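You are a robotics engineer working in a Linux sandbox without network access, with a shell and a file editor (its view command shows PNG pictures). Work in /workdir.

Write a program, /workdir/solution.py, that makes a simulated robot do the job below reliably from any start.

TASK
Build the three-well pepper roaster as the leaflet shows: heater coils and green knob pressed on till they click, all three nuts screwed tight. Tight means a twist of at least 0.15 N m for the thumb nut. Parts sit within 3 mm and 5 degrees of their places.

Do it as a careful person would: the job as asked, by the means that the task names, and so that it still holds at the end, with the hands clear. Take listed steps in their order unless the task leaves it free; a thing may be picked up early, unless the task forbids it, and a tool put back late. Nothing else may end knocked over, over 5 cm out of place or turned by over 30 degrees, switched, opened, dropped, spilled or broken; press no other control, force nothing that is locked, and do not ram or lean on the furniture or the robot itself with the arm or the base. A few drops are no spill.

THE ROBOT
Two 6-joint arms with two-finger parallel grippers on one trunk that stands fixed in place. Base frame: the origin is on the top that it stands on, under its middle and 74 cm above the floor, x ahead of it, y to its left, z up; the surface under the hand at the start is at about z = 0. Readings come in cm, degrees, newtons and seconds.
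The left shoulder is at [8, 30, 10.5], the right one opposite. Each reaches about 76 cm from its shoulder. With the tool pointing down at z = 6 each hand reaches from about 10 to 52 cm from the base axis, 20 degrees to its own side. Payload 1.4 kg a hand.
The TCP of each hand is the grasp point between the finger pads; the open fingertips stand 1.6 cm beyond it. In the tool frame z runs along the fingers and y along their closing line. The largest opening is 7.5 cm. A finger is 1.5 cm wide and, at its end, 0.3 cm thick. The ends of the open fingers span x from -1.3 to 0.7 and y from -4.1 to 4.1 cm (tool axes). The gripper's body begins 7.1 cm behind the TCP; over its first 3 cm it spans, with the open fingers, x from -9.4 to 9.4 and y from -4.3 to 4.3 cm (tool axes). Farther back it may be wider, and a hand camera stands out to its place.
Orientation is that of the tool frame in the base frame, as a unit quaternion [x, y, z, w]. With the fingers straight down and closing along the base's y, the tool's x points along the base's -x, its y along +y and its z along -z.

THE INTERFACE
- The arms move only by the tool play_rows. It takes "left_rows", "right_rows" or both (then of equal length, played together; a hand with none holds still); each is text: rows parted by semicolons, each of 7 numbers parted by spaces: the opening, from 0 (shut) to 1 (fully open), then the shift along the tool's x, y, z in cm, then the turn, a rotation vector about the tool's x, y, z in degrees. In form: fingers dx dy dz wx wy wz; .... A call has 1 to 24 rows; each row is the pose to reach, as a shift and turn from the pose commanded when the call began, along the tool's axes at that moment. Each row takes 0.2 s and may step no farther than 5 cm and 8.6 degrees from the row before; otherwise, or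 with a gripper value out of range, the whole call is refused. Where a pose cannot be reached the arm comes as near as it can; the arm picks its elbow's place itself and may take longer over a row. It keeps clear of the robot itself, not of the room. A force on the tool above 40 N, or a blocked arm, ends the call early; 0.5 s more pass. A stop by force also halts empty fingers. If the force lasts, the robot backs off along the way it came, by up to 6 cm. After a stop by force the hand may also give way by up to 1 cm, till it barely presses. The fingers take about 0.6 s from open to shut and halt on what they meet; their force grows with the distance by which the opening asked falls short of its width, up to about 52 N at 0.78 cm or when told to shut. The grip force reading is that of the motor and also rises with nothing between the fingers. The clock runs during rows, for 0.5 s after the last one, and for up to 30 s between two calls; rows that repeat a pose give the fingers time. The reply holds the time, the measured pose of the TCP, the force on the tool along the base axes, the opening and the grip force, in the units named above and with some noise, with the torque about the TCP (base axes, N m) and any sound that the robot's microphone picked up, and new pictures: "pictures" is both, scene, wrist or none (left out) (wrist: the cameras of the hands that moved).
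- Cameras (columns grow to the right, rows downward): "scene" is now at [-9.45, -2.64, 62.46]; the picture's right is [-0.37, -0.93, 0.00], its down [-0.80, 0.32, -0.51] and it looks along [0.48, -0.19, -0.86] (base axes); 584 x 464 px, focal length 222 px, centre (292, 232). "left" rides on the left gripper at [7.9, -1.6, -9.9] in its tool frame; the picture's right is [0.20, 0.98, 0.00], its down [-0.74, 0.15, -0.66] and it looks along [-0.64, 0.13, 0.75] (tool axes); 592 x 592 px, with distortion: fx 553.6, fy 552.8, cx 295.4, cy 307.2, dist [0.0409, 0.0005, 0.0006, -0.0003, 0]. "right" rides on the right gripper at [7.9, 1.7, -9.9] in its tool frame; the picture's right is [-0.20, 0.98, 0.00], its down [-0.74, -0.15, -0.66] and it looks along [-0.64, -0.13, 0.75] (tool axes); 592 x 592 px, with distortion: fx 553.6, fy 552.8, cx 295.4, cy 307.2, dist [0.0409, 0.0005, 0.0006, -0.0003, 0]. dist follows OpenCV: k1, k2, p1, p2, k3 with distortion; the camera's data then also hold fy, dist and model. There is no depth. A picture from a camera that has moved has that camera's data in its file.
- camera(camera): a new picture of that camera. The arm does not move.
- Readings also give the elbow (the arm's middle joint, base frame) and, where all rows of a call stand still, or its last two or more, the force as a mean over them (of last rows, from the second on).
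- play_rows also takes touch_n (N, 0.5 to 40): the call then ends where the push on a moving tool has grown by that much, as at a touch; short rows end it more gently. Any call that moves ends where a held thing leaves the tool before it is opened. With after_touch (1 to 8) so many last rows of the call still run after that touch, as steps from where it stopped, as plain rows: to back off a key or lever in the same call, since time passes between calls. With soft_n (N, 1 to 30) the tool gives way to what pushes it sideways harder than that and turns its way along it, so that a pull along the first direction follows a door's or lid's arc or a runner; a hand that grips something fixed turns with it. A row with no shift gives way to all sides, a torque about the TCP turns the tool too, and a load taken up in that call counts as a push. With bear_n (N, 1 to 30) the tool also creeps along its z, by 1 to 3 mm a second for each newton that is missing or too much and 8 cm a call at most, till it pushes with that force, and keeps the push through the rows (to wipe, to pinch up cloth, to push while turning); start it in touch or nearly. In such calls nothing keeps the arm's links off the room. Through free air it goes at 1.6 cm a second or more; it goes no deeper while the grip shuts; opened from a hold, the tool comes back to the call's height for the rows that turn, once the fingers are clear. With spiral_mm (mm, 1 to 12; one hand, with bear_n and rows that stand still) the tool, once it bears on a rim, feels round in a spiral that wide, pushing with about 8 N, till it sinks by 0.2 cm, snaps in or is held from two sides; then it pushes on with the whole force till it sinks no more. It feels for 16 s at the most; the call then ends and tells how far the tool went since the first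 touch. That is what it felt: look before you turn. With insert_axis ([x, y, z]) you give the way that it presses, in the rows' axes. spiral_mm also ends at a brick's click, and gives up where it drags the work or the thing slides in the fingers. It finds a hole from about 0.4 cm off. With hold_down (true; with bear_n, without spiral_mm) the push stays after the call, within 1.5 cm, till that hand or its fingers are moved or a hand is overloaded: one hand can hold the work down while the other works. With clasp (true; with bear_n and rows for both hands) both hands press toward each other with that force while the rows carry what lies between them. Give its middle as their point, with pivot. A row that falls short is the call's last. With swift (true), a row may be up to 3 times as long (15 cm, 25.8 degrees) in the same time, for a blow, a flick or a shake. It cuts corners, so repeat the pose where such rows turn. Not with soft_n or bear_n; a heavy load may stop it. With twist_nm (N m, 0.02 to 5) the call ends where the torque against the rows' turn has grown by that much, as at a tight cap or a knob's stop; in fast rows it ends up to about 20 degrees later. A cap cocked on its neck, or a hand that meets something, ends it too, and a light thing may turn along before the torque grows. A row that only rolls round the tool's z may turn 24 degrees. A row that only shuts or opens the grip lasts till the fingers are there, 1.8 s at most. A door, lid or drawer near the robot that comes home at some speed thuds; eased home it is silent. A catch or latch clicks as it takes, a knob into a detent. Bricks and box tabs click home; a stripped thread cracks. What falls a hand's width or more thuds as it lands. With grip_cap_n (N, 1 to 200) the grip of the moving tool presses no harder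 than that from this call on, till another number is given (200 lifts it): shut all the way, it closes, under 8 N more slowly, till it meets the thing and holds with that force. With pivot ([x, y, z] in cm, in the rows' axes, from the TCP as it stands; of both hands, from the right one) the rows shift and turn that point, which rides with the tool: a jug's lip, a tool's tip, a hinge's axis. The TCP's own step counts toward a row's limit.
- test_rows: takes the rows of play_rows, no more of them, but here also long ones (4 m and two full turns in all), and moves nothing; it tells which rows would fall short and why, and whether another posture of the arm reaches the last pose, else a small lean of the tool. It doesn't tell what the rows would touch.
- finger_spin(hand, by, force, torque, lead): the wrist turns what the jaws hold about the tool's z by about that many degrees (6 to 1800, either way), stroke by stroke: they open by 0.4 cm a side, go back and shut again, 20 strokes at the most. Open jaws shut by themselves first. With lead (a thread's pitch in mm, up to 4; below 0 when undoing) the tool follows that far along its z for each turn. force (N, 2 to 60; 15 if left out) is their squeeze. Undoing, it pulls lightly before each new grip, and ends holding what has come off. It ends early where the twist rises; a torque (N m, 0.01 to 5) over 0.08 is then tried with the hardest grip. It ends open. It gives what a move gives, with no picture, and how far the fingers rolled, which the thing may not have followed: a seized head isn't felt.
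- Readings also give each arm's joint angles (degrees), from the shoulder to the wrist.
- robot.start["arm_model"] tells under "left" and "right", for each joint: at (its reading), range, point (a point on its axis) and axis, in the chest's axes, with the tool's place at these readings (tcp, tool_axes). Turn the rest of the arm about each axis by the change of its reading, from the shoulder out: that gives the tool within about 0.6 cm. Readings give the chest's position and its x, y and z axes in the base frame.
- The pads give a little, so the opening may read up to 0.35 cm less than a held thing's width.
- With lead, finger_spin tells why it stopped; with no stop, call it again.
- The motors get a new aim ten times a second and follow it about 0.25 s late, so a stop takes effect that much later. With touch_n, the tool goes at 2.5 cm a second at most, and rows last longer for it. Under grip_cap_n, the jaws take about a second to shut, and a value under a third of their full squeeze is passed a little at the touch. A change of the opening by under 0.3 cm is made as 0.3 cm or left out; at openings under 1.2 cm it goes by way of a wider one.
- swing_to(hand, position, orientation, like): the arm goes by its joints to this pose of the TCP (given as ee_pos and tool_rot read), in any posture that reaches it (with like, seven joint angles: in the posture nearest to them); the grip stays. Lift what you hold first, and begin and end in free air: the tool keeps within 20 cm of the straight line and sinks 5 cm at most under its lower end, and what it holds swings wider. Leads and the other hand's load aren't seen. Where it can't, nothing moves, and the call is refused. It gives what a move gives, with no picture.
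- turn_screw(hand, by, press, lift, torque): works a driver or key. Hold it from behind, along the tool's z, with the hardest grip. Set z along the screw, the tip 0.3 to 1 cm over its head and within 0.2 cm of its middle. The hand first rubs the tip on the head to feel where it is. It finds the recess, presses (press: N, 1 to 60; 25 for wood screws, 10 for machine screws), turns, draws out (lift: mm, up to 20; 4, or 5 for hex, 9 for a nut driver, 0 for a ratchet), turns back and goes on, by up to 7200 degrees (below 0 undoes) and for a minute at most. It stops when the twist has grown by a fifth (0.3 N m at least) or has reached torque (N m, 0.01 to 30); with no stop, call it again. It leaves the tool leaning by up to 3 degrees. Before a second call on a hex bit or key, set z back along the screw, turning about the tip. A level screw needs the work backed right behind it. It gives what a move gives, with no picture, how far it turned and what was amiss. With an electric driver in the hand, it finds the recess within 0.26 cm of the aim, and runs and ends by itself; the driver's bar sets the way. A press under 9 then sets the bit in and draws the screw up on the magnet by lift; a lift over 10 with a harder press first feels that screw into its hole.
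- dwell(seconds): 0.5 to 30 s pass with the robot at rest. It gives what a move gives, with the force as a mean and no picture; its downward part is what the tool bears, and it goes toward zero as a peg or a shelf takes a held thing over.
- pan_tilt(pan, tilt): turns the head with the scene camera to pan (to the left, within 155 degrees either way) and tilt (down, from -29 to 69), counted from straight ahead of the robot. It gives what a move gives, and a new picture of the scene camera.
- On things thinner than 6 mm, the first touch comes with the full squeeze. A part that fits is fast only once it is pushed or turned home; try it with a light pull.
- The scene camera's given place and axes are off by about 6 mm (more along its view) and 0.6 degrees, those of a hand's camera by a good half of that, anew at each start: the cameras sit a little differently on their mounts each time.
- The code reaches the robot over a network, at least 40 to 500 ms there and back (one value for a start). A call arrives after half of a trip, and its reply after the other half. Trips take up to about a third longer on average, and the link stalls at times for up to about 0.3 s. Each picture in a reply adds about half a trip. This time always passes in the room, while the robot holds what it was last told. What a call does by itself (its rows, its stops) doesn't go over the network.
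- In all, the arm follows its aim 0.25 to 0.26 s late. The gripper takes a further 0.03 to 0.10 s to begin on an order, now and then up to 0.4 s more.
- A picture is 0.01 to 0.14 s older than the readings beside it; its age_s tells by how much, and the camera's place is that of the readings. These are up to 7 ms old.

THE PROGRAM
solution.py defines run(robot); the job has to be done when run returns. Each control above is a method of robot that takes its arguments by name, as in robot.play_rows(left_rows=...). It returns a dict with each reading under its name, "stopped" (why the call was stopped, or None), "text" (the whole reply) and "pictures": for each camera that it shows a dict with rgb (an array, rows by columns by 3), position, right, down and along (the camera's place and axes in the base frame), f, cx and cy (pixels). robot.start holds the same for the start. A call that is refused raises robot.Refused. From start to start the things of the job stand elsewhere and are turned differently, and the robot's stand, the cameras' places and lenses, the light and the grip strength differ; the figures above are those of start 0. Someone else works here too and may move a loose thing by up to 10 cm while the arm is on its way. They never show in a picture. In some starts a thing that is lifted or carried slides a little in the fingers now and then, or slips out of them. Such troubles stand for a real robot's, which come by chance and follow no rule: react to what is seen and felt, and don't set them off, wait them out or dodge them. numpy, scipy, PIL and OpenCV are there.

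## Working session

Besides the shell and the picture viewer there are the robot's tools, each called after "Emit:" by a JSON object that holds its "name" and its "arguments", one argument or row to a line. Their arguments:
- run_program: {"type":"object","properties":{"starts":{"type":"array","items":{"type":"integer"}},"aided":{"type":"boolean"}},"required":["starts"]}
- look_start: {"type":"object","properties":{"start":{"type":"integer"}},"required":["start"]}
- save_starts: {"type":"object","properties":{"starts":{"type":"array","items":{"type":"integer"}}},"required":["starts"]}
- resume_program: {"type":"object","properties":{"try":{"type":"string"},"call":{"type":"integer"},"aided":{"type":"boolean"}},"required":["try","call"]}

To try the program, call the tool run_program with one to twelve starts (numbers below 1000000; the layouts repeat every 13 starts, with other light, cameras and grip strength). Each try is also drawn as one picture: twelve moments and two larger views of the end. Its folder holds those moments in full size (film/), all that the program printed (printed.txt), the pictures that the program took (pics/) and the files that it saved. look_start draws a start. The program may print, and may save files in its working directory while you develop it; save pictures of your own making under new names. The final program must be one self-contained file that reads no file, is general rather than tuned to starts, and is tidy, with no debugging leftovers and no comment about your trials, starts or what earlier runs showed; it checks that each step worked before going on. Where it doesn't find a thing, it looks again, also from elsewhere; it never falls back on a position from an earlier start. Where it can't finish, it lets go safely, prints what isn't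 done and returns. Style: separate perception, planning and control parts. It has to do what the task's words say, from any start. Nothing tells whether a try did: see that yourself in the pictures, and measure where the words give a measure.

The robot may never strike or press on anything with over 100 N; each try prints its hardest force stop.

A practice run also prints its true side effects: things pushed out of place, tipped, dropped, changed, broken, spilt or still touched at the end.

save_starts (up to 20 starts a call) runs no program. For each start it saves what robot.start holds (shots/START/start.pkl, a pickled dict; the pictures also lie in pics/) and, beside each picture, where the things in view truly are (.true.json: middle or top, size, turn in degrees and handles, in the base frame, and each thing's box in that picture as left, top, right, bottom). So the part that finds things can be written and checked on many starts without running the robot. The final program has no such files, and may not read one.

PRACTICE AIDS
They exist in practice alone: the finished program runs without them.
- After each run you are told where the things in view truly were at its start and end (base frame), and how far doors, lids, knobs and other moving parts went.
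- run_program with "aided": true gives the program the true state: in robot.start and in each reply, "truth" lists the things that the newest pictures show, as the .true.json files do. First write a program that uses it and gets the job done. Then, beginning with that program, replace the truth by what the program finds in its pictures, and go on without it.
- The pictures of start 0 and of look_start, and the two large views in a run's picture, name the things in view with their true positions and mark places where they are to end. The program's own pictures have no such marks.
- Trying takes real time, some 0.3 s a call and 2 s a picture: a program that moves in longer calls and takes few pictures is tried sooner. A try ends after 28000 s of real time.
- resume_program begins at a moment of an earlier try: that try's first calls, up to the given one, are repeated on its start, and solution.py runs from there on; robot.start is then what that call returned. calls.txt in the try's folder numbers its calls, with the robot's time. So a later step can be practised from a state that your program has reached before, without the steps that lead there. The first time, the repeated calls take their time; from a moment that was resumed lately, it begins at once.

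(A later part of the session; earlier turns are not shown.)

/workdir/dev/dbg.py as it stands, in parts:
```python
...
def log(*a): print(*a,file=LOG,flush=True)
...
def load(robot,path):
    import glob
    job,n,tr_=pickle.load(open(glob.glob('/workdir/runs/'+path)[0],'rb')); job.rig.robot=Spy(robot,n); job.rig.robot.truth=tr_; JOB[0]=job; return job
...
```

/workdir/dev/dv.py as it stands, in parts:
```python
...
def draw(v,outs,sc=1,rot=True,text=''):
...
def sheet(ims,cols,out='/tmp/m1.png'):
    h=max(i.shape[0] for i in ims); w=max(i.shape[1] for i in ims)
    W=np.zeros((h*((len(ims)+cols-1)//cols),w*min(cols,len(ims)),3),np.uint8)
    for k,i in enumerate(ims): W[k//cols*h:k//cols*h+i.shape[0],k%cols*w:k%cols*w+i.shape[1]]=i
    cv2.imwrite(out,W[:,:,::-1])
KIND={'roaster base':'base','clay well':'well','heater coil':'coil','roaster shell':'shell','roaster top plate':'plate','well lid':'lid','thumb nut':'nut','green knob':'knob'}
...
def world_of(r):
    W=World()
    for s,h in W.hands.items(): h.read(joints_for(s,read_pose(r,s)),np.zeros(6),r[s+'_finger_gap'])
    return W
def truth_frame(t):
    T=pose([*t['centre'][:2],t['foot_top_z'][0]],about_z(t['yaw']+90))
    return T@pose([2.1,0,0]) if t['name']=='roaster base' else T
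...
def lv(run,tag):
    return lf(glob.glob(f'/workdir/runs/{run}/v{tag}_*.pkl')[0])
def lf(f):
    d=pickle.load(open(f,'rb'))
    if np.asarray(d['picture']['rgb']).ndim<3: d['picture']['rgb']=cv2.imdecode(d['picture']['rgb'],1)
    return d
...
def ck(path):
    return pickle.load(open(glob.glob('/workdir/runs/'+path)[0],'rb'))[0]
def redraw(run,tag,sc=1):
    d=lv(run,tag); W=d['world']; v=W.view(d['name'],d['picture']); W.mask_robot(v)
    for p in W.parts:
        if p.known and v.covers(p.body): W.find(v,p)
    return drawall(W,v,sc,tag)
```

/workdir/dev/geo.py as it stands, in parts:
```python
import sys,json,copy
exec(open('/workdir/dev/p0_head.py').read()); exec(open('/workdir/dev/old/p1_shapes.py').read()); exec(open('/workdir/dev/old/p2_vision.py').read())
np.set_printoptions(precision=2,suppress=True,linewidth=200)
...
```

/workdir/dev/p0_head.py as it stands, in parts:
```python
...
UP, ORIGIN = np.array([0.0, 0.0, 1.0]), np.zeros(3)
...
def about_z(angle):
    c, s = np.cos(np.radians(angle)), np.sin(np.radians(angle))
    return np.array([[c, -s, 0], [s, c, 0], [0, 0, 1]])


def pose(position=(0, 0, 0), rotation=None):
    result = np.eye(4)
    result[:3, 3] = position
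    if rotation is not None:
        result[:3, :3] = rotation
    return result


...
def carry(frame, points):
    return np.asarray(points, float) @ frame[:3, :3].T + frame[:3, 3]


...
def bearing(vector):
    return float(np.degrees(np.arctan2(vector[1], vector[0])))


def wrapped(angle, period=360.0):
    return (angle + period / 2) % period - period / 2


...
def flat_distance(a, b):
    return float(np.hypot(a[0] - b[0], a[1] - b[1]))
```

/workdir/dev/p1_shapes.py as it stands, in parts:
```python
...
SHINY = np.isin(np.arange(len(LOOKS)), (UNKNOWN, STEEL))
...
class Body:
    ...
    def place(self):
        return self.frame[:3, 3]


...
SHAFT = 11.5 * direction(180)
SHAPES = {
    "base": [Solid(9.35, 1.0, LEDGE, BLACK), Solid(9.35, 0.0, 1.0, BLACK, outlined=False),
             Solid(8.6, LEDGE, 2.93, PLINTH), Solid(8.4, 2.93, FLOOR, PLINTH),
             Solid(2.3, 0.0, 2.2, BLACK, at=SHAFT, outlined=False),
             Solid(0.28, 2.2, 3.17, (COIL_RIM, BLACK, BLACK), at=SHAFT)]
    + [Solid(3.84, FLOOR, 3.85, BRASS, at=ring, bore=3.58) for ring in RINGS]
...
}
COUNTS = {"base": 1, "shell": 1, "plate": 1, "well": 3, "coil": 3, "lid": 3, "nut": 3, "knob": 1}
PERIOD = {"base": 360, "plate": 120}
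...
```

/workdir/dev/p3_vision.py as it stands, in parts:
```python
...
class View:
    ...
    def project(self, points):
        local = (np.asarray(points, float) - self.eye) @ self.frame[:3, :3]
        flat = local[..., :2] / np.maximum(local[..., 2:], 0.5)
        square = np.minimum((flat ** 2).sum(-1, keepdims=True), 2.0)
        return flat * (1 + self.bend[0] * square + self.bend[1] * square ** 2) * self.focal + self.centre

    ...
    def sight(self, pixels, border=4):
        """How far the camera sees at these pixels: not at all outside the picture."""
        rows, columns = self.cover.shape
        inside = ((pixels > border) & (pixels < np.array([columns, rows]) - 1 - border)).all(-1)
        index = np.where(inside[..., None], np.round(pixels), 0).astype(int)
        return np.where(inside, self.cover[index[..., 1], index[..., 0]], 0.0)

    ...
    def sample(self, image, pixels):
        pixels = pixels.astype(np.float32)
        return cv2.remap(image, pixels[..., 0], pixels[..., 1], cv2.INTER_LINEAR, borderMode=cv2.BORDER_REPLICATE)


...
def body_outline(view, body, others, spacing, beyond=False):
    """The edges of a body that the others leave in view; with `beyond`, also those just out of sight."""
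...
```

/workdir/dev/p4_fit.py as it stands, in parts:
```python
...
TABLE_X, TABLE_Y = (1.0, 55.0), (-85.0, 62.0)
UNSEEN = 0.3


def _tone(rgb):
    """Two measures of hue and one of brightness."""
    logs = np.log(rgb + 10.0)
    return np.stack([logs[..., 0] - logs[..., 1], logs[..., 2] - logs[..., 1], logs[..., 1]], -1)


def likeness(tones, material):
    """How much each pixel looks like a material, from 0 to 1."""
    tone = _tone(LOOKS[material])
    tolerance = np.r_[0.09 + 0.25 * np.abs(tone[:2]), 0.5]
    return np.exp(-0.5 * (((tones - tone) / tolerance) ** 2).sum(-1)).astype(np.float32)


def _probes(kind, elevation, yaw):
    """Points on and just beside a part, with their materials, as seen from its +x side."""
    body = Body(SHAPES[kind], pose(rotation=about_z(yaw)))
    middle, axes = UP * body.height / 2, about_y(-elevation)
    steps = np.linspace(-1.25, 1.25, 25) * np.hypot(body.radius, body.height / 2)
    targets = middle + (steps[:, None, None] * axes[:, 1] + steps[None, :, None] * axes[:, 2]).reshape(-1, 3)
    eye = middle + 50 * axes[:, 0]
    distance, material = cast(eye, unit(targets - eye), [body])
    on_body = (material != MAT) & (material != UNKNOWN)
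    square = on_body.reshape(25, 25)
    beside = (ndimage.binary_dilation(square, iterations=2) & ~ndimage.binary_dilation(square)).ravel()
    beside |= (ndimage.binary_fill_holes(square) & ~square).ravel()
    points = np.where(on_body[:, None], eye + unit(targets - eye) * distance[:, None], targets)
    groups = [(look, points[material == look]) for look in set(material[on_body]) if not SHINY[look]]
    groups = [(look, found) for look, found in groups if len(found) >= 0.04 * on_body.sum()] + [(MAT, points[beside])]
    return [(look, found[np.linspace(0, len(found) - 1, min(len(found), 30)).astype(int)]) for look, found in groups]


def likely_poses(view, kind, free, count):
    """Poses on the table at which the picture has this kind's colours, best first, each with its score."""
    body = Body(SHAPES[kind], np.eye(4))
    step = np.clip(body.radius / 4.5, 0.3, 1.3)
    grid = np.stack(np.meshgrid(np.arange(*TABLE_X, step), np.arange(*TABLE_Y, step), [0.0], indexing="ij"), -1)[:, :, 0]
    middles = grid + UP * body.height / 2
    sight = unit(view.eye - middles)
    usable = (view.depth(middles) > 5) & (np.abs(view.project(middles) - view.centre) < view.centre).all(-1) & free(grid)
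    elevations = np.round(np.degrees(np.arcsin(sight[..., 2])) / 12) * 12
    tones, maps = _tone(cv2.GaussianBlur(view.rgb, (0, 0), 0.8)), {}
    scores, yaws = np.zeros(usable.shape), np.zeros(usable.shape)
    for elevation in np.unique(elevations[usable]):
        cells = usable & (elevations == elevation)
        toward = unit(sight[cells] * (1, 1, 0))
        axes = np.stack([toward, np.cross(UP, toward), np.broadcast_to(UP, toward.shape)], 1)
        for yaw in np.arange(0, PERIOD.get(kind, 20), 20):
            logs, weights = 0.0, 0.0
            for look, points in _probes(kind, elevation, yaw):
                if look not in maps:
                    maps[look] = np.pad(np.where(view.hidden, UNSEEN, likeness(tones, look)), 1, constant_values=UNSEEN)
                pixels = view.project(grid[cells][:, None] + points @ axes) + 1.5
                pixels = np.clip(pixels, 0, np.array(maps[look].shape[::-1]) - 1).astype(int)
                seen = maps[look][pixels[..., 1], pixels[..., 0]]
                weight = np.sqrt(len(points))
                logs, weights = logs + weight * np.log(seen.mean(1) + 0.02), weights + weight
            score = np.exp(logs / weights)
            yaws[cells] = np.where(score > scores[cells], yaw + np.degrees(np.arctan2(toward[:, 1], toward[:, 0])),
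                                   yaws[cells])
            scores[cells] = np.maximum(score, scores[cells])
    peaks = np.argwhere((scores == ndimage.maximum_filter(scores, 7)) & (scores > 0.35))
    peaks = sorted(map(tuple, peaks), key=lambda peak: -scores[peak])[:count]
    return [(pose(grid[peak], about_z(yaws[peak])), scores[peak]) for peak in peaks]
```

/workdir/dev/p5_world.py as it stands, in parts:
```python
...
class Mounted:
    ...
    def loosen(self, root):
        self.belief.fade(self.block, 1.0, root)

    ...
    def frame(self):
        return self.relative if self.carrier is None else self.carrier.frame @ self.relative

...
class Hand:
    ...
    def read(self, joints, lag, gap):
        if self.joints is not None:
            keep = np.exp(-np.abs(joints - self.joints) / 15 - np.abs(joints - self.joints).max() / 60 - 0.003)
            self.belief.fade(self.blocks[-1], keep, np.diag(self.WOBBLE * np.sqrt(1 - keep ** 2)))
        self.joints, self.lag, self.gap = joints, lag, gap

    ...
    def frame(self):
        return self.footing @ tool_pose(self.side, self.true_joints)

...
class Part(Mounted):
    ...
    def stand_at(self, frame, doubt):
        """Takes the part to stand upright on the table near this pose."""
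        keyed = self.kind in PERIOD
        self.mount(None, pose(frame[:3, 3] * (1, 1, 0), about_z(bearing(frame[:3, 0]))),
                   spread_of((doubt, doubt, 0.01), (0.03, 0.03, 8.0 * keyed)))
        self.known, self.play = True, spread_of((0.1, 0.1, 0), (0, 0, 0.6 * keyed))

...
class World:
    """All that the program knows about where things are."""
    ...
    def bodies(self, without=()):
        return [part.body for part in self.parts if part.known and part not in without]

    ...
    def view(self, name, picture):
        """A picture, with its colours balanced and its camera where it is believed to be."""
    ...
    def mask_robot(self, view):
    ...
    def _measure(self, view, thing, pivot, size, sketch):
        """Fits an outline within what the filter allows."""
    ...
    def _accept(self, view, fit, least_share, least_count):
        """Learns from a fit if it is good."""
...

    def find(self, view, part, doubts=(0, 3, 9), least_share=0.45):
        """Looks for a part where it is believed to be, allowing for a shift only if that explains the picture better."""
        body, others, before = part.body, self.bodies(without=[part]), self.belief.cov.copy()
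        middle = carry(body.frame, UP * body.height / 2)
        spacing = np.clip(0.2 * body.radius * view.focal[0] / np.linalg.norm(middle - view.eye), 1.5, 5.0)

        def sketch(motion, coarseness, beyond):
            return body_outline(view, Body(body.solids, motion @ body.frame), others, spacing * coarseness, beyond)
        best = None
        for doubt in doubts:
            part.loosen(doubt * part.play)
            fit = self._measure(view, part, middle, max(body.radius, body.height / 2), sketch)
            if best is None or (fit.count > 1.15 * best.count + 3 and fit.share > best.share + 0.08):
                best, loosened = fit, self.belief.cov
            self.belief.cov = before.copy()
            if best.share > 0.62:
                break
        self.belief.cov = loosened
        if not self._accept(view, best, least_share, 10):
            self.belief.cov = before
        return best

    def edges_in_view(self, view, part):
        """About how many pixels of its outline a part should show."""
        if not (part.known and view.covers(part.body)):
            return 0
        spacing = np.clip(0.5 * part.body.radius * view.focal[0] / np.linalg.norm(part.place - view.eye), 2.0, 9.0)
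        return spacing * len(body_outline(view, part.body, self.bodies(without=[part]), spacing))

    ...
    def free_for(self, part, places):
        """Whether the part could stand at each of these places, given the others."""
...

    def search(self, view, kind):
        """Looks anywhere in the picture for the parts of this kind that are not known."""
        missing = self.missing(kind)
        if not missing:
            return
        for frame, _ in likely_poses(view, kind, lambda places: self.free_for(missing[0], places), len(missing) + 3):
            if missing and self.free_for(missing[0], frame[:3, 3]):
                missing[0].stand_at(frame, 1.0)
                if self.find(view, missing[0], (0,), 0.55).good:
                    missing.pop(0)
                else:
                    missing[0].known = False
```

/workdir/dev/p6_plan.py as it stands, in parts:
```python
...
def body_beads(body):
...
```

```bash
cd /workdir/runs; grep -E 'ease|pick|stopped|blocked|push' 022_start8/log.txt | sed -e 's/ease //; s/miss //' | awk '{$1=$1};1' | cut -c1-135 | head -90
```

```text
[16 t=58] pick coil [32.35 43.84] left pitch 14 162 276 merit 2.8 2.6
[19] left 0.13 [-0.12 0.13 0.17 0. 0.02 0.07] droop [0. 0. 0. 0. 0. 0.] F [ 0. 0.2 -0.4]
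[22] left 0.15 [ 0.33 -0.27 0.16 -0.02 0.12 0.02] droop [-0.11 0.12 0.16 0. 0.02 0.07] F [-2.8 -0.9 -0.5]
[25] picked gap 6.93 [-0.08 0. 0.05 -0.24 0.22 -0.24]
[29] left 0.27 [ 0.04 0.34 0.68 -0.57 -0.04 -0.09] droop [-0.11 0.12 0.16 0. 0.02 0.07] F [ 0.7 -1.1 -0.6]
[30] left 0.15 [ 0.17 0. -0.37 0.54 0.2 0.05] droop [-0.08 0.44 0.81 -0.54 -0.02 -0.01] F [ 2.1 -0.4 -1.2]
[32] left 0.27 [ 0.35 0.11 -0.25 0.31 -0.02 0.06] droop [ 0.01 0.44 0.62 -0.26 0.08 0.02] F [-0.5 0.3 -1.3]
[33] left 0.12 [ 0.02 0.15 -0.13 0.3 -0.04 -0.04] droop [ 0.17 0.49 0.51 -0.12 0.07 0.04] F [-2. 1.3 -3.3]
[34] left 0.08 [ 0.09 0.11 -0.09 -0.07 0.19 0.02] droop [ 0.17 0.55 0.46 -0. 0.06 0.03] F [ 0.3 -1.1 -1. ]
[35] left 0.16 [-0.16 0.05 0.22 -0.31 0.06 0.04] droop [ 0.21 0.6 0.42 -0.03 0.13 0.03] F [ 0. 0.1 -2.1]
[37] left 0.06 [-0.17 -0.09 0.14 -0.12 -0.17 -0.11] droop [ 0.14 0.62 0.51 -0.16 0.16 0.05] F [ 3.1 -0.6 -0.4]
[39] left 0.11 [ 0.02 -0.14 -0.17 0.09 -0.08 0.12] droop [ 0.08 0.58 0.56 -0.2 0.09 0.01] F [-0.6 0.4 -2.9]
[40] push 8 [ 1.7 -1.4 5.5] [0.05 0.1 0.23] []
[41] push 15 [ 0. 0.2 11.6] [-0.06 0. 0.28] []
[42] push 22 [ 2.2 -0.3 19.8] [-0.06 0.05 0.36] []
[43] push 28 [ 0.9 0.3 22.5] [-0.28 0. 0.15] ['snap']
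[44] push 0 [-0.2 0.5 -2.8] [-0.02 -0.03 0.04] ['snap']
[47 t=138] pick coil [29.5 20.84] left pitch 14 132 360 merit 2.8 2.6
[51] left 0.20 [ 0.27 -0.6 -0.13 0.12 -0.01 -0.13] droop [ 0.08 0.58 0.56 -0.2 0.09 0.01] F [-0.2 0.3 -0.6]
[52] left 0.07 [ 0.22 -0.04 -0.06 0.1 0.16 0.22] droop [ 0.33 0.01 0.44 -0.08 0.08 -0.11] F [-0.4 0.5 -0.8]
[55] left 0.09 [-0.09 0.31 -0.32 0.13 -0.18 -0.06] droop [ 0.45 -0.01 0.41 -0.04 0.16 -0. ] F [-0.5 -0.1 -1.1]
[58] picked gap 6.90 [ 0.05 -0. -0.05 -0.22 0.1 0.04]
[62] left 0.21 [-0.04 0.67 -0.19 -0.18 -0.13 -0.11] droop [ 0.45 -0.01 0.41 -0.04 0.16 -0. ] F [ 0.9 -1. -1.2]
[63] left 0.32 [-0.13 0.01 0.18 0.36 0.18 0.2 ] droop [ 0.4 0.63 0.22 -0.21 0.04 -0.11] F [-0.7 1. -2.1]
[65] left 0.10 [-0.1 -0.16 0.21 -0.13 0.1 0.11] droop [ 0.34 0.63 0.31 -0.02 0.13 -0.01] F [ 1.4 -0.9 -1.2]
[66] left 0.07 [-0.05 -0.16 -0.07 0.15 -0.09 0.06] droop [ 0.29 0.56 0.4 -0.08 0.17 0.04] F [ 2.2 -1.4 -1. ]
[67] left 0.07 [-0.08 -0.17 0.03 -0.02 0.01 0.16] droop [ 0.27 0.5 0.37 -0.02 0.13 0.07] F [-0.7 1.6 -2.2]
[68] left 0.04 [-0.05 -0.17 0.11 -0.04 -0.11 -0.03] droop [ 0.24 0.43 0.39 -0.03 0.14 0.13] F [-0.4 0.7 -2.7]
[70] left 0.17 [-0.11 -0.24 -0.28 0.22 -0.03 -0.11] droop [ 0.22 0.36 0.43 -0.04 0.09 0.12] F [-0.6 0.7 -1.5]
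[71] push 8 [ 2.3 -3.6 9.4] [-0.06 0.03 0.2 ] []
[72] push 15 [-0.1 -2. 14.7] [-0.11 -0.01 0.25] []
[73] push 22 [ 0.8 -1.4 20.6] [-0.08 -0.01 0.26] []
[74] push 28 [-0.1 -1.5 24.5] [-0.27 0.08 0.04] ['snap']
[75] push 0 [ 0.6 -1.8 -0.4] [-0.12 -0.05 0.04] ['snap']
[78 t=224] pick coil [28.77 30.88] left pitch 50 150 300 merit 2.7 2.0
[82] left 0.09 [-0.12 -0.41 0. -0.06 -0.29 -0.14] droop [ 0.22 0.36 0.43 -0.04 0.09 0.12] F [ 0. 1.3 -1.2]
[85] left 0.07 [-0.01 0.11 -0.24 0.12 0.03 -0.11] droop [ 0.1 -0.03 0.44 -0.1 -0.18 -0.01] F [ 0.9 -0.2 -1. ]
[88] picked gap 6.93 [ 0.15 -0.02 0.02 0.08 0.57 -0.15]
[91] left 0.29 [-0.05 0.21 -0.08 0.62 0.3 -0.06] droop [ 0.1 -0.03 0.44 -0.1 -0.18 -0.01] F [ 1.5 -0.2 -1.3]
[92] left 0.24 [-0.15 -0.13 -0.12 -0.05 0.31 0.08] droop [ 0.06 0.17 0.36 0.49 0.11 -0.07] F [-0.5 0.3 -0.8]
[94] left 0.09 [-0.17 0. -0.15 0.2 -0.03 0.03] droop [-0.02 0.1 0.3 0.47 0.26 -0.03] F [-1.3 1.2 -1.7]
[95] left 0.13 [ 0.14 0.02 0.04 -0.29 -0. -0.07] droop [-0.09 0.11 0.24 0.55 0.25 -0.02] F [-0.6 0.5 -0.9]
[96] left 0.11 [ 0.09 -0.03 0.04 -0.2 -0.06 0.18] droop [-0.04 0.11 0.26 0.43 0.25 -0.05] F [ 0.6 0. -2.2]
[97] left 0.13 [ 0.14 -0.11 0.2 -0.25 -0.09 0.08] droop [0. 0.1 0.27 0.35 0.23 0.02] F [ 1.4 1.3 -0.7]
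[99] left 0.18 [-0.06 -0.26 -0.3 0.81 0.05 0.16] droop [0.06 0.06 0.35 0.26 0.19 0.06] F [ 0.9 0. -0.5]
[100] push 8 [ 1.8 -1.7 7.6] [ 0.08 -0.03 0.23] []
[101] push 15 [-0.3 0.8 14. ] [ 0.04 -0.05 0.18] []
[102] push 22 [ 0.8 0. 18.5] [-0.05 -0.06 -0.28] []
[103 t=297] heard: snap | stopped in row 4 (left hand): the arm was blocked; the commanded pose is now the measured one
[103] push 28 [0. 0.9 1. ] [ 0.01 0.07 -0.08] ['snap']
[104] push 0 [-3.7 2.3 -1.6] [ 0.02 -0.01 -0.02] ['snap']
[107 t=303] pick well [41.42 22.1 ] left pitch 28 132 306 merit 2.7 2.4
[110] left 0.65 [ 0.25 1.1 0.41 0.5 1.06 -0.16] droop [0.06 0.06 0.35 0.26 0.19 0.06] F [-1.8 -0.1 -0.5]
[111] left 0.14 [ 0.27 0.01 -0.09 -0.12 0.18 -0.28] droop [ 0.29 1.12 0.75 0.74 1.21 -0.1 ] F [-0.2 1. -0.5]
[114] left 0.11 [ 0.03 -0.51 0.22 -0.12 0.09 -0.07] droop [ 0.43 1.12 0.7 0.67 1.31 -0.24] F [-0.9 1.1 -0.4]
[117] picked gap 5.91 [ 0.03 0.01 0.17 0.04 0.92 -0.08]
[120] left 0.54 [-0.51 0.82 -0.19 0.35 -1.66 0.19] droop [ 0.43 1.12 0.7 0.67 1.31 -0.24] F [ 0.5 -0.5 -2.4]
[121] left 0.08 [-0.24 -0.22 0.04 -0.07 -0.23 -0.22] droop [-0.06 1.91 0.51 1.01 -0.29 -0.05] F [ 1.2 -2.1 0.4]
[123] left 0.09 [ 0.05 -0.14 0.08 0.12 0.05 0.18] droop [-0.18 1.79 0.53 0.97 -0.41 -0.17] F [-0.2 -1.1 -1.2]
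[124] left 0.06 [ 0.15 -0.12 0.01 0.07 0.13 0.1 ] droop [-0.16 1.73 0.57 1.02 -0.39 -0.09] F [ 0.3 0.1 -2. ]
[125] left 0.11 [ 0.17 -0.11 0.12 0.08 0.31 -0.04] droop [-0.1 1.68 0.57 1.05 -0.34 -0.05] F [-0.2 0.3 -1.2]
[126] left 0.12 [ 0.15 -0.04 0.18 -0.18 -0.07 -0.02] droop [-0.03 1.63 0.62 1.08 -0.21 -0.07] F [-1. -0.5 -3. ]
[128] left 0.14 [ 0.08 -0.14 0.06 0.18 0.01 0.15] droop [ 0.03 1.62 0.69 1.01 -0.24 -0.07] F [-1.4 1.7 -4.1]
[129] left 0.08 [ 0.27 0.02 -0.12 0.24 0.33 0.08] droop [ 0.06 1.56 0.72 1.08 -0.23 -0.01] F [-0.6 -0.2 -1.9]
[130] left 0.10 [-0.01 0.18 -0.29 0.08 0.07 0. ] droop [ 0.17 1.57 0.67 1.18 -0.1 0.02] F [-0.3 -0.7 -1.1]
[131] left 0.10 [ 0.17 0.11 -0.06 -0.07 0.13 0.11] droop [ 0.17 1.64 0.55 1.21 -0.07 0.02] F [ 0.6 -0.3 -1.5]
[133] left 0.11 [-0.05 0.62 -0.34 0.34 -0.05 -0.01] droop [ 0.23 1.69 0.53 1.19 -0.02 0.07] F [ 2.8 -2.1 0.6]
[134] left 0.07 [-0.04 0.25 -0.02 0.02 -0.12 -0.04] droop [ 0.23 1.69 0.53 1.19 -0.02 0.07] F [-0.7 0.8 -3.4]
[135] left 0.20 [-0.27 0.23 0.22 -0.1 -0.15 -0.17] droop [ 0.23 1.69 0.53 1.19 -0.02 0.07] F [ 0.7 0.6 -2.2]
[136] left 0.13 [-0.29 -0.24 -0.05 0.25 -0.3 -0.09] droop [ 0.23 1.69 0.53 1.19 -0.02 0.07] F [ 0.6 -0.8 -1.7]
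[139 t=404] pick well [37.93 30.14] left pitch 28 150 312 merit 2.8 2.6
[143] left 0.47 [ 0.51 -0.55 -0.26 -0.38 1.76 -0.37] droop [ 0.23 1.69 0.53 1.19 -0.02 0.07] F [ 0.2 0. -0.2]
[144] left 0.11 [-0.02 -0.23 -0.07 0.01 0.19 0. ] droop [ 0.72 1.16 0.28 0.82 1.67 -0.29] F [-1.4 -0.4 -2.2]
[147] left 0.27 [-0.37 -0.38 0.23 0.28 -0.23 -0.25] droop [ 0.71 1.04 0.24 0.82 1.77 -0.29] F [-1.8 -0.6 -1. ]
[150] picked gap 5.88 [-0.2 0. 0.12 -0.01 0.32 0.05]
[153] left 0.65 [-0.79 0.86 0.58 0.16 -1.87 0.32] droop [ 0.71 1.04 0.24 0.82 1.77 -0.29] F [ 2. -1.4 0.1]
[154] left 0.06 [-0.01 0.05 -0.08 0.14 0.08 0. ] droop [-0.05 1.86 0.8 0.98 -0.02 0.01] F [ 1. -0.3 -1.5]
[156] left 0.10 [-0.18 0.08 0.1 -0.1 -0.11 -0.06] droop [-0.06 1.89 0.76 1.06 0.02 0.02] F [ 0.6 -1. 0. ]
[157] left 0.03 [-0.17 -0.02 0.1 -0.05 -0.2 0.09] droop [-0.15 1.93 0.81 1.01 -0.03 -0.01] F [ 0.5 -0.2 -2.9]
[159] left 0.13 [-0.02 0.36 -0.09 0.13 0.1 -0.07] droop [-0.22 1.92 0.85 0.99 -0.11 0.02] F [ 1. 0.8 -2.3]
[160] left 0.12 [-0.04 0.51 -0.48 0.51 0.09 0.06] droop [-0.22 1.92 0.85 0.99 -0.11 0.02] F [ 0. -0.7 -1.8]
[161] left 0.07 [ 0.06 0.49 -0.44 0.32 -0.02 -0. ] droop [-0.22 1.92 0.85 0.99 -0.11 0.02] F [ 2.3 -1.5 -0.4]
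[162] left 0.12 [ 0.06 0.22 -0.58 0.6 -0.11 0.02] droop [-0.22 1.92 0.85 0.99 -0.11 0.02] F [ 0.4 -0.8 -2.2]
[165 t=476] pick well [47.78 35.04] left pitch 28 156 336 merit 2.8 2.0
[169] left 0.43 [ 0.72 -0.36 -0.58 -0.14 1.77 -0.37] droop [-0.22 1.92 0.85 0.99 -0.11 0.02] F [-0.3 0. -1. ]
[170] left 0.13 [ 0.14 -0.39 0.19 -0.36 0.34 -0.03] droop [ 0.48 1.58 0.29 0.85 1.59 -0.33] F [-0.1 -0.9 0.2]
[173] left 0.24 [-0.18 -0.8 0.3 -0.27 -0.15 -0.19] droop [ 0.55 1.37 0.39 0.66 1.78 -0.35] F [-1.9 0.3 -0.6]
[176] picked gap 5.91 [ 0.15 0.01 0.36 -0.17 1.13 0.03]
```

```bash
cd /workdir/dev; ls ../runs/022_start7/v* ../runs/022_start4/v* | xargs -n1 basename | tr '\n' ' '; python - <<'E'
from dv import *
ims=[redraw('022_start7','012'),redraw('022_start7','015')]
for run in ('022_start4','022_start7'):
    d=lv(run,'008'); W=ck(run+'/ck_survey.pkl').world
    v=d['world'].view('scene',d['picture']); d['world'].mask_robot(v)
    im=draw(v,[body_outline(v,p.body,W.bodies([p]),2) for p in W.parts if p.known],2)
    ims.append(im[200:792,250:1100])
sheet([ims[0],ims[2],ims[1],ims[3]],2)
E
```

```text
v000_left.pkl v001_right.pkl v005_scene.pkl v008_scene.pkl v012_left.pkl v015_right.pkl v018_left.pkl v020_left.pkl v021_scene.pkl v000_left.pkl v001_right.pkl v005_scene.pkl v008_scene.pkl v012_left.pkl v015_right.pkl v018_right.pkl v019_scene.pkl 
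```

View /tmp/m1.png

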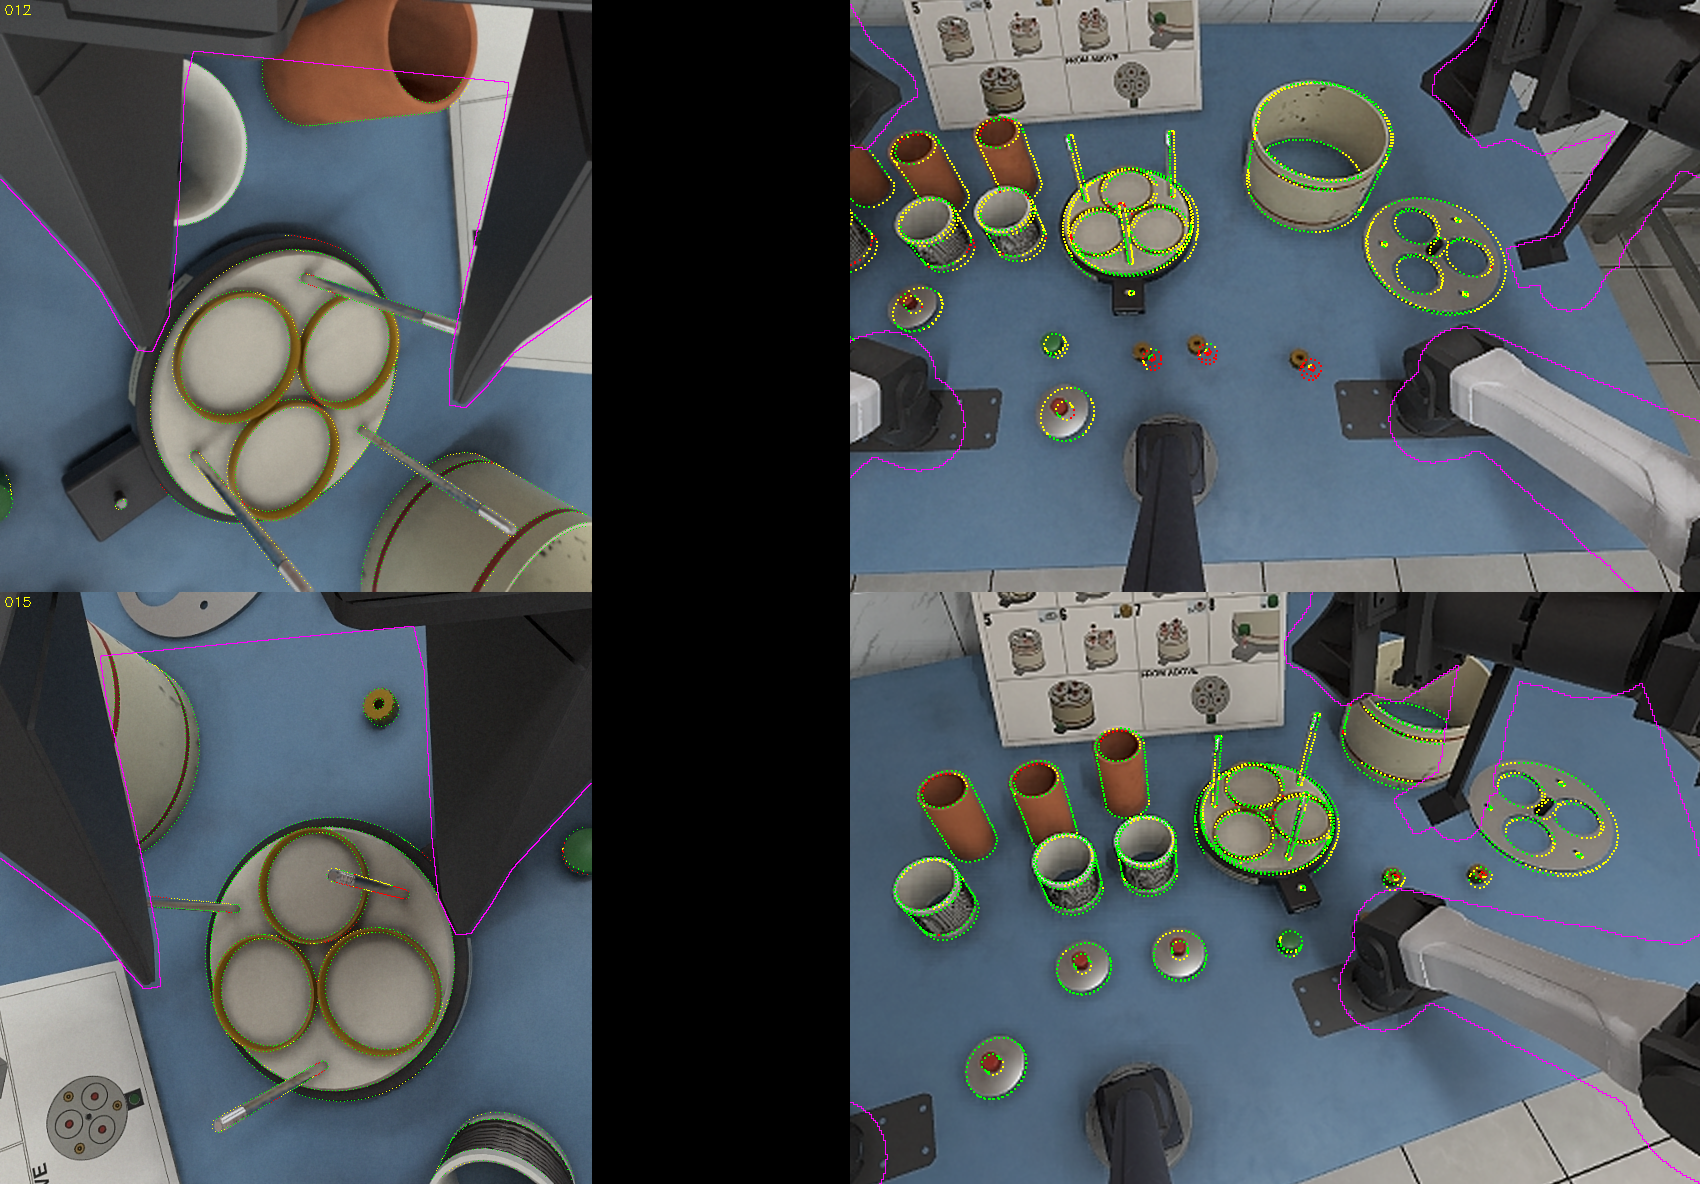

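```bash
cd /workdir/dev; cat > t5.py <<'E'
from dv import *
def cases():
    for st in (0,1,2,4,6,7,8,9,10,11,12):
        r=pickle.load(open(f'/workdir/shots/{st}/start.pkl','rb')); d=json.load(open(glob.glob(f'/workdir/shots/{st}/pics/*scene.true.json')[0]))
        yield 's%d'%st,world_of(r),r['pictures']['scene'],d['things'] if isinstance(d,dict) else d
    for f in sorted(glob.glob('/workdir/runs/022*/v00[58]_scene.pkl')):
        d=lf(f); W=World()
        for s,h in W.hands.items(): h.read(d['world'].hands[s].joints,np.zeros(6),7.5)
        t=d['truth']; yield f[-27:-10],W,d['picture'],t['things'] if isinstance(t,dict) else t
old=World.find; TR=[]
def f(s,v,p,*a,**k):
    at=p.place; r=old(s,v,p,*a,**k); TR.append((p.kind,at,r.share,r.count,r.good)); return r
World.find=f
if __name__=='__main__':
  for name,W,pic,ts in cases():
    t0=time.time(); v=W.view('scene',pic); W.mask_robot(v); TR.clear()
    for kind in COUNTS: W.search(v,kind)
    o=''
    ts=[t for t in ts if t['name'] in KIND]
    for t in ts:
        F=truth_frame(t); k=KIND[t['name']]
        hit=[p for p in W.parts if p.known and p.kind==k and flat_distance(p.place,F[:3,3])<3]
        if not hit:
            b=Body(SHAPES[k],F); px=v.project(body_beads(b)[:,:3]); vis=(v.sight(px)>1e5).mean()
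            if vis>0.5: o+=' MISS %s(%.0f,%.0f) vis%.1f'%(k,*F[:2,3],vis)+''.join(' [%.2f/%d]'%(c[2],c[3]) for c in TR if c[0]==k and flat_distance(c[1],F[:3,3])<3.5)
        elif k in PERIOD and abs(wrapped(bearing(hit[0].frame[:3,0])-bearing(F[:3,0]),PERIOD[k]))>6: o+=' YAW %s %.0f'%(k,wrapped(bearing(hit[0].frame[:3,0])-bearing(F[:3,0]),PERIOD[k]))
    for p in W.parts:
        if p.known and not any(KIND[t['name']]==p.kind and flat_distance(p.place,truth_frame(t)[:3,3])<3 for t in ts): o+=' FALSE %s(%.0f,%.0f)'%(p.kind,*p.place[:2])+''.join(' [%.2f/%d]'%(c[2],c[3]) for c in TR if c[0]==p.kind and c[4] and flat_distance(c[1],p.place)<3.5)
    print(name,sum(p.known for p in W.parts),'%.0fs'%(time.time()-t0),o,flush=True)
E
python t5.py
```

```text
s0 11 5s  YAW base 6
s1 12 4s  MISS nut(13,-16) vis1.0 MISS nut(14,-29) vis1.0 MISS nut(22,-34) vis1.0
s2 12 4s 
s4 9 4s  MISS well(40,22) vis0.9 [0.43/31] MISS lid(20,33) vis0.5 MISS nut(14,3) vis1.0 MISS nut(14,-4) vis1.0 MISS nut(12,-16) vis1.0 FALSE lid(43,-49) [0.73/11]
s6 13 4s  MISS nut(13,-17) vis1.0
s7 13 4s 
s8 9 4s  MISS base(35,5) vis1.0 [0.40/123] MISS well(48,35) vis0.7 MISS nut(18,-7) vis1.0 MISS nut(13,-8) vis1.0 MISS nut(8,-10) vis1.0
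s9 12 4s  MISS nut(16,-46) vis1.0
s10 13 4s  MISS nut(25,-32) vis1.0 MISS nut(16,-29) vis1.0 MISS nut(23,-28) vis1.0
s11 11 4s  MISS nut(25,-12) vis1.0 MISS nut(9,-2) vis1.0 MISS nut(23,-19) vis1.0
s12 12 4s 
s/022_start0/v005 12 4s  MISS nut(20,-37) vis1.0
s/022_start0/v008 13 4s  MISS nut(20,-37) vis1.0 MISS nut(20,-50) vis1.0
s/022_start4/v005 13 4s  MISS nut(14,3) vis1.0 MISS nut(14,-4) vis1.0 MISS nut(12,-16) vis1.0
s/022_start4/v008 12 4s  MISS well(40,44) vis0.8 [0.34/24] MISS nut(14,3) vis1.0 MISS nut(14,-4) vis1.0 MISS nut(12,-16) vis1.0
s/022_start7/v005 11 4s  YAW base 121
s/022_start7/v008 13 4s  MISS nut(18,-37) vis0.9 MISS nut(15,-48) vis1.0
s/022_start8/v005 12 4s  MISS base(35,5) vis1.0 [0.41/126] MISS nut(18,-7) vis1.0 MISS nut(13,-8) vis1.0 MISS nut(8,-10) vis1.0
s/022_start8/v008 12 4s  MISS base(35,5) vis1.0 [0.41/125] MISS nut(18,-7) vis1.0 MISS nut(13,-8) vis1.0 MISS nut(8,-10) vis1.0
```

```bash
cd /workdir/dev; cat > t6.py <<'E'
from t5 import *
ims=[]
for name,W,pic,ts in cases():
    if name not in('s1','s4','s10','s11','s8','s9'): continue
    v=W.view('scene',pic); W.mask_robot(v)
    ps=likely_poses(v,'nut',lambda p:np.ones(p.shape[:-1],bool),8); print(name,[(f[:2,3].round(0).tolist(),round(s,2)) for f,s in ps])
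    for t in ts:
        if t['name']=='thumb nut':
            c=v.project(truth_frame(t)[:3,3]+0.7*UP).astype(int); im=np.clip(v.rgb,0,255)[c[1]-12:c[1]+13,c[0]-12:c[0]+13]
            ims.append(cv2.resize(im.astype(np.uint8),None,fx=8,fy=8,interpolation=cv2.INTER_NEAREST))
            k=np.argsort(-(im[...,0]-im[...,2]).ravel())[[0,8,20]]; print('   ',im.reshape(-1,3)[k].round().astype(int).tolist())
print([(l,len(p)) for l,p in _probes('nut',60,0)] if 0 else '')
sheet(ims,6)
E
python t6.py; python -c "
from dv import *
import dv
print([(l,len(p)) for l,p in dv._probes('nut',60,0)],[(l,len(p)) for l,p in dv._probes('base',60,0)])"
```

```text
s1 [([9.0, -40.0], np.float64(0.37)), ([31.0, -57.0], np.float64(0.37)), ([6.0, 39.0], np.float64(0.37)), ([8.0, 41.0], np.float64(0.37)), ([10.0, 42.0], np.float64(0.37)), ([15.0, -43.0], np.float64(0.37)), ([24.0, -51.0], np.float64(0.37)), ([43.0, -70.0], np.float64(0.36))]
    [[121, 90, 39], [109, 80, 35], [108, 81, 40]]
    [[100, 72, 27], [92, 65, 23], [63, 35, 0]]
    [[112, 81, 33], [111, 81, 36], [105, 78, 43]]
s4 [([11.0, -41.0], np.float64(0.38)), ([9.0, 41.0], np.float64(0.37)), ([17.0, -46.0], np.float64(0.37)), ([22.0, 49.0], np.float64(0.37)), ([9.0, -41.0], np.float64(0.37)), ([26.0, -54.0], np.float64(0.37)), ([23.0, 49.0], np.float64(0.37)), ([27.0, 53.0], np.float64(0.37))]
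    [[105, 76, 34], [101, 75, 34], [81, 57, 19]]
    [[112, 83, 34], [108, 79, 33], [113, 85, 43]]
    [[110, 83, 35], [105, 80, 35], [101, 78, 36]]
s8 [([9.0, -41.0], np.float64(0.38)), ([8.0, 41.0], np.float64(0.38)), ([14.0, -44.0], np.float64(0.37)), ([16.0, -45.0], np.float64(0.37)), ([20.0, -49.0], np.float64(0.37)), ([29.0, 57.0], np.float64(0.37)), ([20.0, 49.0], np.float64(0.37)), ([34.0, 61.0], np.float64(0.37))]
    [[109, 78, 31], [109, 80, 36], [106, 78, 37]]
    [[116, 85, 34], [111, 81, 33], [108, 80, 35]]
    [[125, 96, 38], [121, 94, 40], [121, 95, 45]]
s9 [([21.0, -46.0], np.float64(0.37)), ([16.0, -43.0], np.float64(0.37)), ([10.0, -40.0], np.float64(0.37)), ([19.0, -45.0], np.float64(0.37)), ([24.0, -48.0], np.float64(0.37)), ([23.0, -47.0], np.float64(0.37)), ([27.0, -49.0], np.float64(0.36)), ([8.0, -40.0], np.float64(0.36))]
    [[80, 52, 13], [95, 73, 38], [60, 48, 25]]
s10 [([8.0, 41.0], np.float64(0.38)), ([11.0, -41.0], np.float64(0.37)), ([6.0, 39.0], np.float64(0.37)), ([15.0, -42.0], np.float64(0.37)), ([13.0, -41.0], np.float64(0.37)), ([37.0, -57.0], np.float64(0.37)), ([34.0, -55.0], np.float64(0.37)), ([7.0, -39.0], np.float64(0.37))]
    [[117, 88, 37], [80, 50, 3], [103, 75, 34]]
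    [[105, 75, 31], [102, 75, 34], [107, 83, 45]]
    [[117, 88, 37], [79, 50, 1], [107, 76, 32]]
s11 [([8.0, 41.0], np.float64(0.38)), ([10.0, 41.0], np.float64(0.38)), ([6.0, 40.0], np.float64(0.37)), ([18.0, 47.0], np.float64(0.37)), ([15.0, 45.0], np.float64(0.37)), ([30.0, 58.0], np.float64(0.37)), ([24.0, 53.0], np.float64(0.37)), ([28.0, 57.0], np.float64(0.37))]
    [[111, 81, 34], [84, 58, 12], [103, 82, 46]]
    [[124, 98, 49], [114, 86, 43], [83, 61, 19]]
    [[102, 74, 32], [96, 72, 32], [88, 68, 40]]

[(np.int64(16), 30), (np.int64(17), 20), (np.int64(4), 30), (1, 30)] [(np.int64(2), 18), (np.int64(3), 30), (np.int64(4), 6), (1, 30)]
```

```bash
cd /workdir/dev; python - <<'E'
import re
def sub(f,a,b):
    s=open(f).read(); assert s.count(a)==1,(f,a,s.count(a)); open(f,'w').write(s.replace(a,b))
sub('p1_shapes.py','"plate": 1, "well": 3, "coil": 3,','"plate": 1, "coil": 3, "well": 3,')
sub('p4_fit.py','UNSEEN = 0.3\n','UNSEEN, FAINT = 0.3, (UNKNOWN, STEEL, SHADE, BRASS_SIDE, GREEN_SIDE)\n')
sub('p4_fit.py','if not SHINY[look]]','if look not in FAINT]')
sub('p4_fit.py','''            logs, weights = 0.0, 0.0
            for look, points in _probes(kind, elevation, yaw):
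                if look not in maps:
                    maps[look] = np.pad(np.where(view.hidden, UNSEEN, likeness(tones, look)), 1, constant_values=UNSEEN)
                pixels = view.project(grid[cells][:, None] + points @ axes) + 1.5
                pixels = np.clip(pixels, 0, np.array(maps[look].shape[::-1]) - 1).astype(int)
                seen = maps[look][pixels[..., 1], pixels[..., 0]]
                weight = np.sqrt(len(points))
                logs, weights = logs + weight * np.log(seen.mean(1) + 0.02), weights + weight
            score = np.exp(logs / weights)
''','''            logs, weights, hidden = 0.0, 0.0, 0.0
            for look, points in _probes(kind, elevation, yaw):
                if look not in maps:
                    maps[look] = np.pad(np.where(view.hidden, UNSEEN, likeness(tones, look)), 1, constant_values=UNSEEN)
                pixels = view.project(grid[cells][:, None] + points @ axes) + 1.5
                pixels = np.clip(pixels, 0, np.array(maps[look].shape[::-1]) - 1).astype(int)
                seen = maps[look][pixels[..., 1], pixels[..., 0]]
                weight = np.sqrt(len(points))
                logs, weights = logs + weight * np.log(seen.mean(1) + 0.02), weights + weight
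                hidden = hidden + weight * np.isclose(seen, UNSEEN).mean(1)
            score = np.exp(logs / weights) * (hidden < 0.45 * weights)
''')
sub('p4_fit.py','(scores > 0.35))','(scores > 0.3))')
sub('p4_fit.py','''    return [(pose(grid[peak], about_z(yaws[peak])), scores[peak]) for peak in peaks]
''','''    return [pose(grid[peak], about_z(yaws[peak])) for peak in peaks]


def box_showing(view, frame):
    """How well a view bears out the dark control box of a base at this pose, from -1 to 1."""
    spots = carry(frame, [SHAFT + (x, y, 2.2) for x in (-1.2, 0, 1.0) for y in (-1.1, 1.1)])
    pixels = view.project(spots)
    tones = _tone(view.sample(view.rgb, pixels[None])[0])
    return np.mean((likeness(tones, BLACK) - likeness(tones, MAT)) * (view.sight(pixels) > 1e3))
''')
sub('p4_fit.py','best first, each with its score.','best first.')
s=open('p5_world.py').read()
a=s.index('    def find(self, view, part'); b=s.index('    def edges_in_view')
s=s[:a]+'''    def _match(self, view, part):
        body, others = part.body, self.bodies(without=[part])
        middle = carry(body.frame, UP * body.height / 2)
        spacing = np.clip(0.2 * body.radius * view.focal[0] / np.linalg.norm(middle - view.eye), 1.5, 5.0)

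        def sketch(motion, coarseness, beyond):
            return body_outline(view, Body(body.solids, motion @ body.frame), others, spacing * coarseness, beyond)
        return self._measure(view, part, middle, max(body.radius, body.height / 2), sketch)

    def find(self, view, part, doubts=(0, 3, 9), least_share=0.45):
        """Looks for a part where it is believed to be, allowing for a shift only if that explains the picture better."""
        before, best = self.belief.cov.copy(), None
        for doubt in doubts:
            part.loosen(doubt * part.play)
            fit = self._match(view, part)
            if best is None or (fit.count > 1.15 * best.count + 3 and fit.share > best.share + 0.08):
                best, loosened = fit, self.belief.cov
            self.belief.cov = before.copy()
            if best.share > 0.62:
                break
        self.belief.cov = loosened
        if not self._accept(view, best, least_share, 10):
            self.belief.cov = before
        return best

'''+s[b:]
a=s.index('    def search(self, view, kind)')
s=s[:a]+'''    def _try_at(self, view, part, frame):
        """Takes a part to stand near a pose, if the picture bears that out."""
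        def merit(turned):
            part.stand_at(turned, 1.0)
            return self._match(view, part).merit
        if part.kind in PERIOD:
            frame = max((frame @ pose(rotation=about_z(yaw)) for yaw in range(0, 120, 20)), key=merit)
        part.stand_at(frame, 1.0)
        part.known = self.find(view, part, (0,), 0.55).good

    def search(self, view, kind):
        """Looks anywhere in the picture for the parts of this kind that are not known."""
        missing = self.missing(kind)
        if not missing:
            return
        for frame in likely_poses(view, kind, lambda places: self.free_for(missing[0], places), len(missing) + 3):
            if missing and self.free_for(missing[0], frame[:3, 3]):
                self._try_at(view, missing[0], frame)
                missing = self.missing(kind)

    def orient_base(self, view):
        """The bare base looks alike every third of a turn, but for its control box."""
        frames = [self.base.frame @ pose(rotation=about_z(yaw)) for yaw in (0, 120, 240)]
        showing = [box_showing(view, frame) for frame in frames]
        if self.base.known and max(showing) > showing[0] + 0.25:
            self.base.stand_at(frames[np.argmax(showing)], 0.5)
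            self.find(view, self.base)
'''
open('p5_world.py','w').write(s)
sub('t5.py',"    for kind in COUNTS: W.search(v,kind)\n","    for kind in COUNTS: W.search(v,kind)\n    W.orient_base(v); bs=np.array([box_showing(v,W.base.frame@pose(rotation=about_z(y))) for y in (0,120,240)])\n")
sub('t5.py',"'%.0fs'%(time.time()-t0),o","'%.0fs'%(time.time()-t0),bs,o")
E
python t5.py
```

```text
s0 11 5s [ 0.79 -0.74 -0.34] 
s1 14 4s [ 0.81 -0.61 -0.86]  MISS nut(14,-29) vis0.8
s2 12 4s [ 0.88 -0.86 -0.84] 
s4 10 4s [ 0.71 -0.92 -0.84]  MISS well(40,22) vis0.9 [0.54/32] MISS lid(20,33) vis0.5 MISS nut(14,3) vis1.0
s6 14 3s [ 0.86 -0.53 -0.8 ] 
s7 11 5s [ 0.76 -0.85 -0.81] 
s8 13 4s [ 0.8  -0.86 -0.78]  MISS well(48,35) vis0.7
s9 12 4s [ 0.67 -0.86 -0.74]  MISS nut(16,-46) vis1.0
s10 14 4s [ 0.75 -0.32 -0.87]  MISS nut(16,-29) vis1.0 MISS nut(23,-28) vis1.0
s11 13 4s [ 0.7  -0.82 -0.81]  MISS nut(9,-2) vis1.0
s12 12 4s [ 0.72 -0.86 -0.84] 
s/022_start0/v005 13 5s [ 0.79 -0.85 -0.3 ] 
s/022_start0/v008 12 4s [ 0.74 -0.94 -0.3 ]  MISS nut(20,-37) vis1.0 [0.00/0] MISS nut(20,-50) vis1.0
s/022_start4/v005 15 4s [ 0.72 -0.96 -0.91]  MISS nut(12,-16) vis1.0
s/022_start4/v008 14 4s [ 0.73 -0.95 -0.87]  MISS well(40,44) vis0.9 [0.36/23] MISS nut(14,3) vis1.0
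s/022_start7/v005 11 5s [ 0.14 -0.77 -0.75] 
s/022_start7/v008 14 4s [ 0.67 -0.94 -0.8 ] 
s/022_start8/v005 16 4s [ 0.77 -0.93 -0.89] 
s/022_start8/v008 16 4s [ 0.74 -0.91 -0.86] 
```

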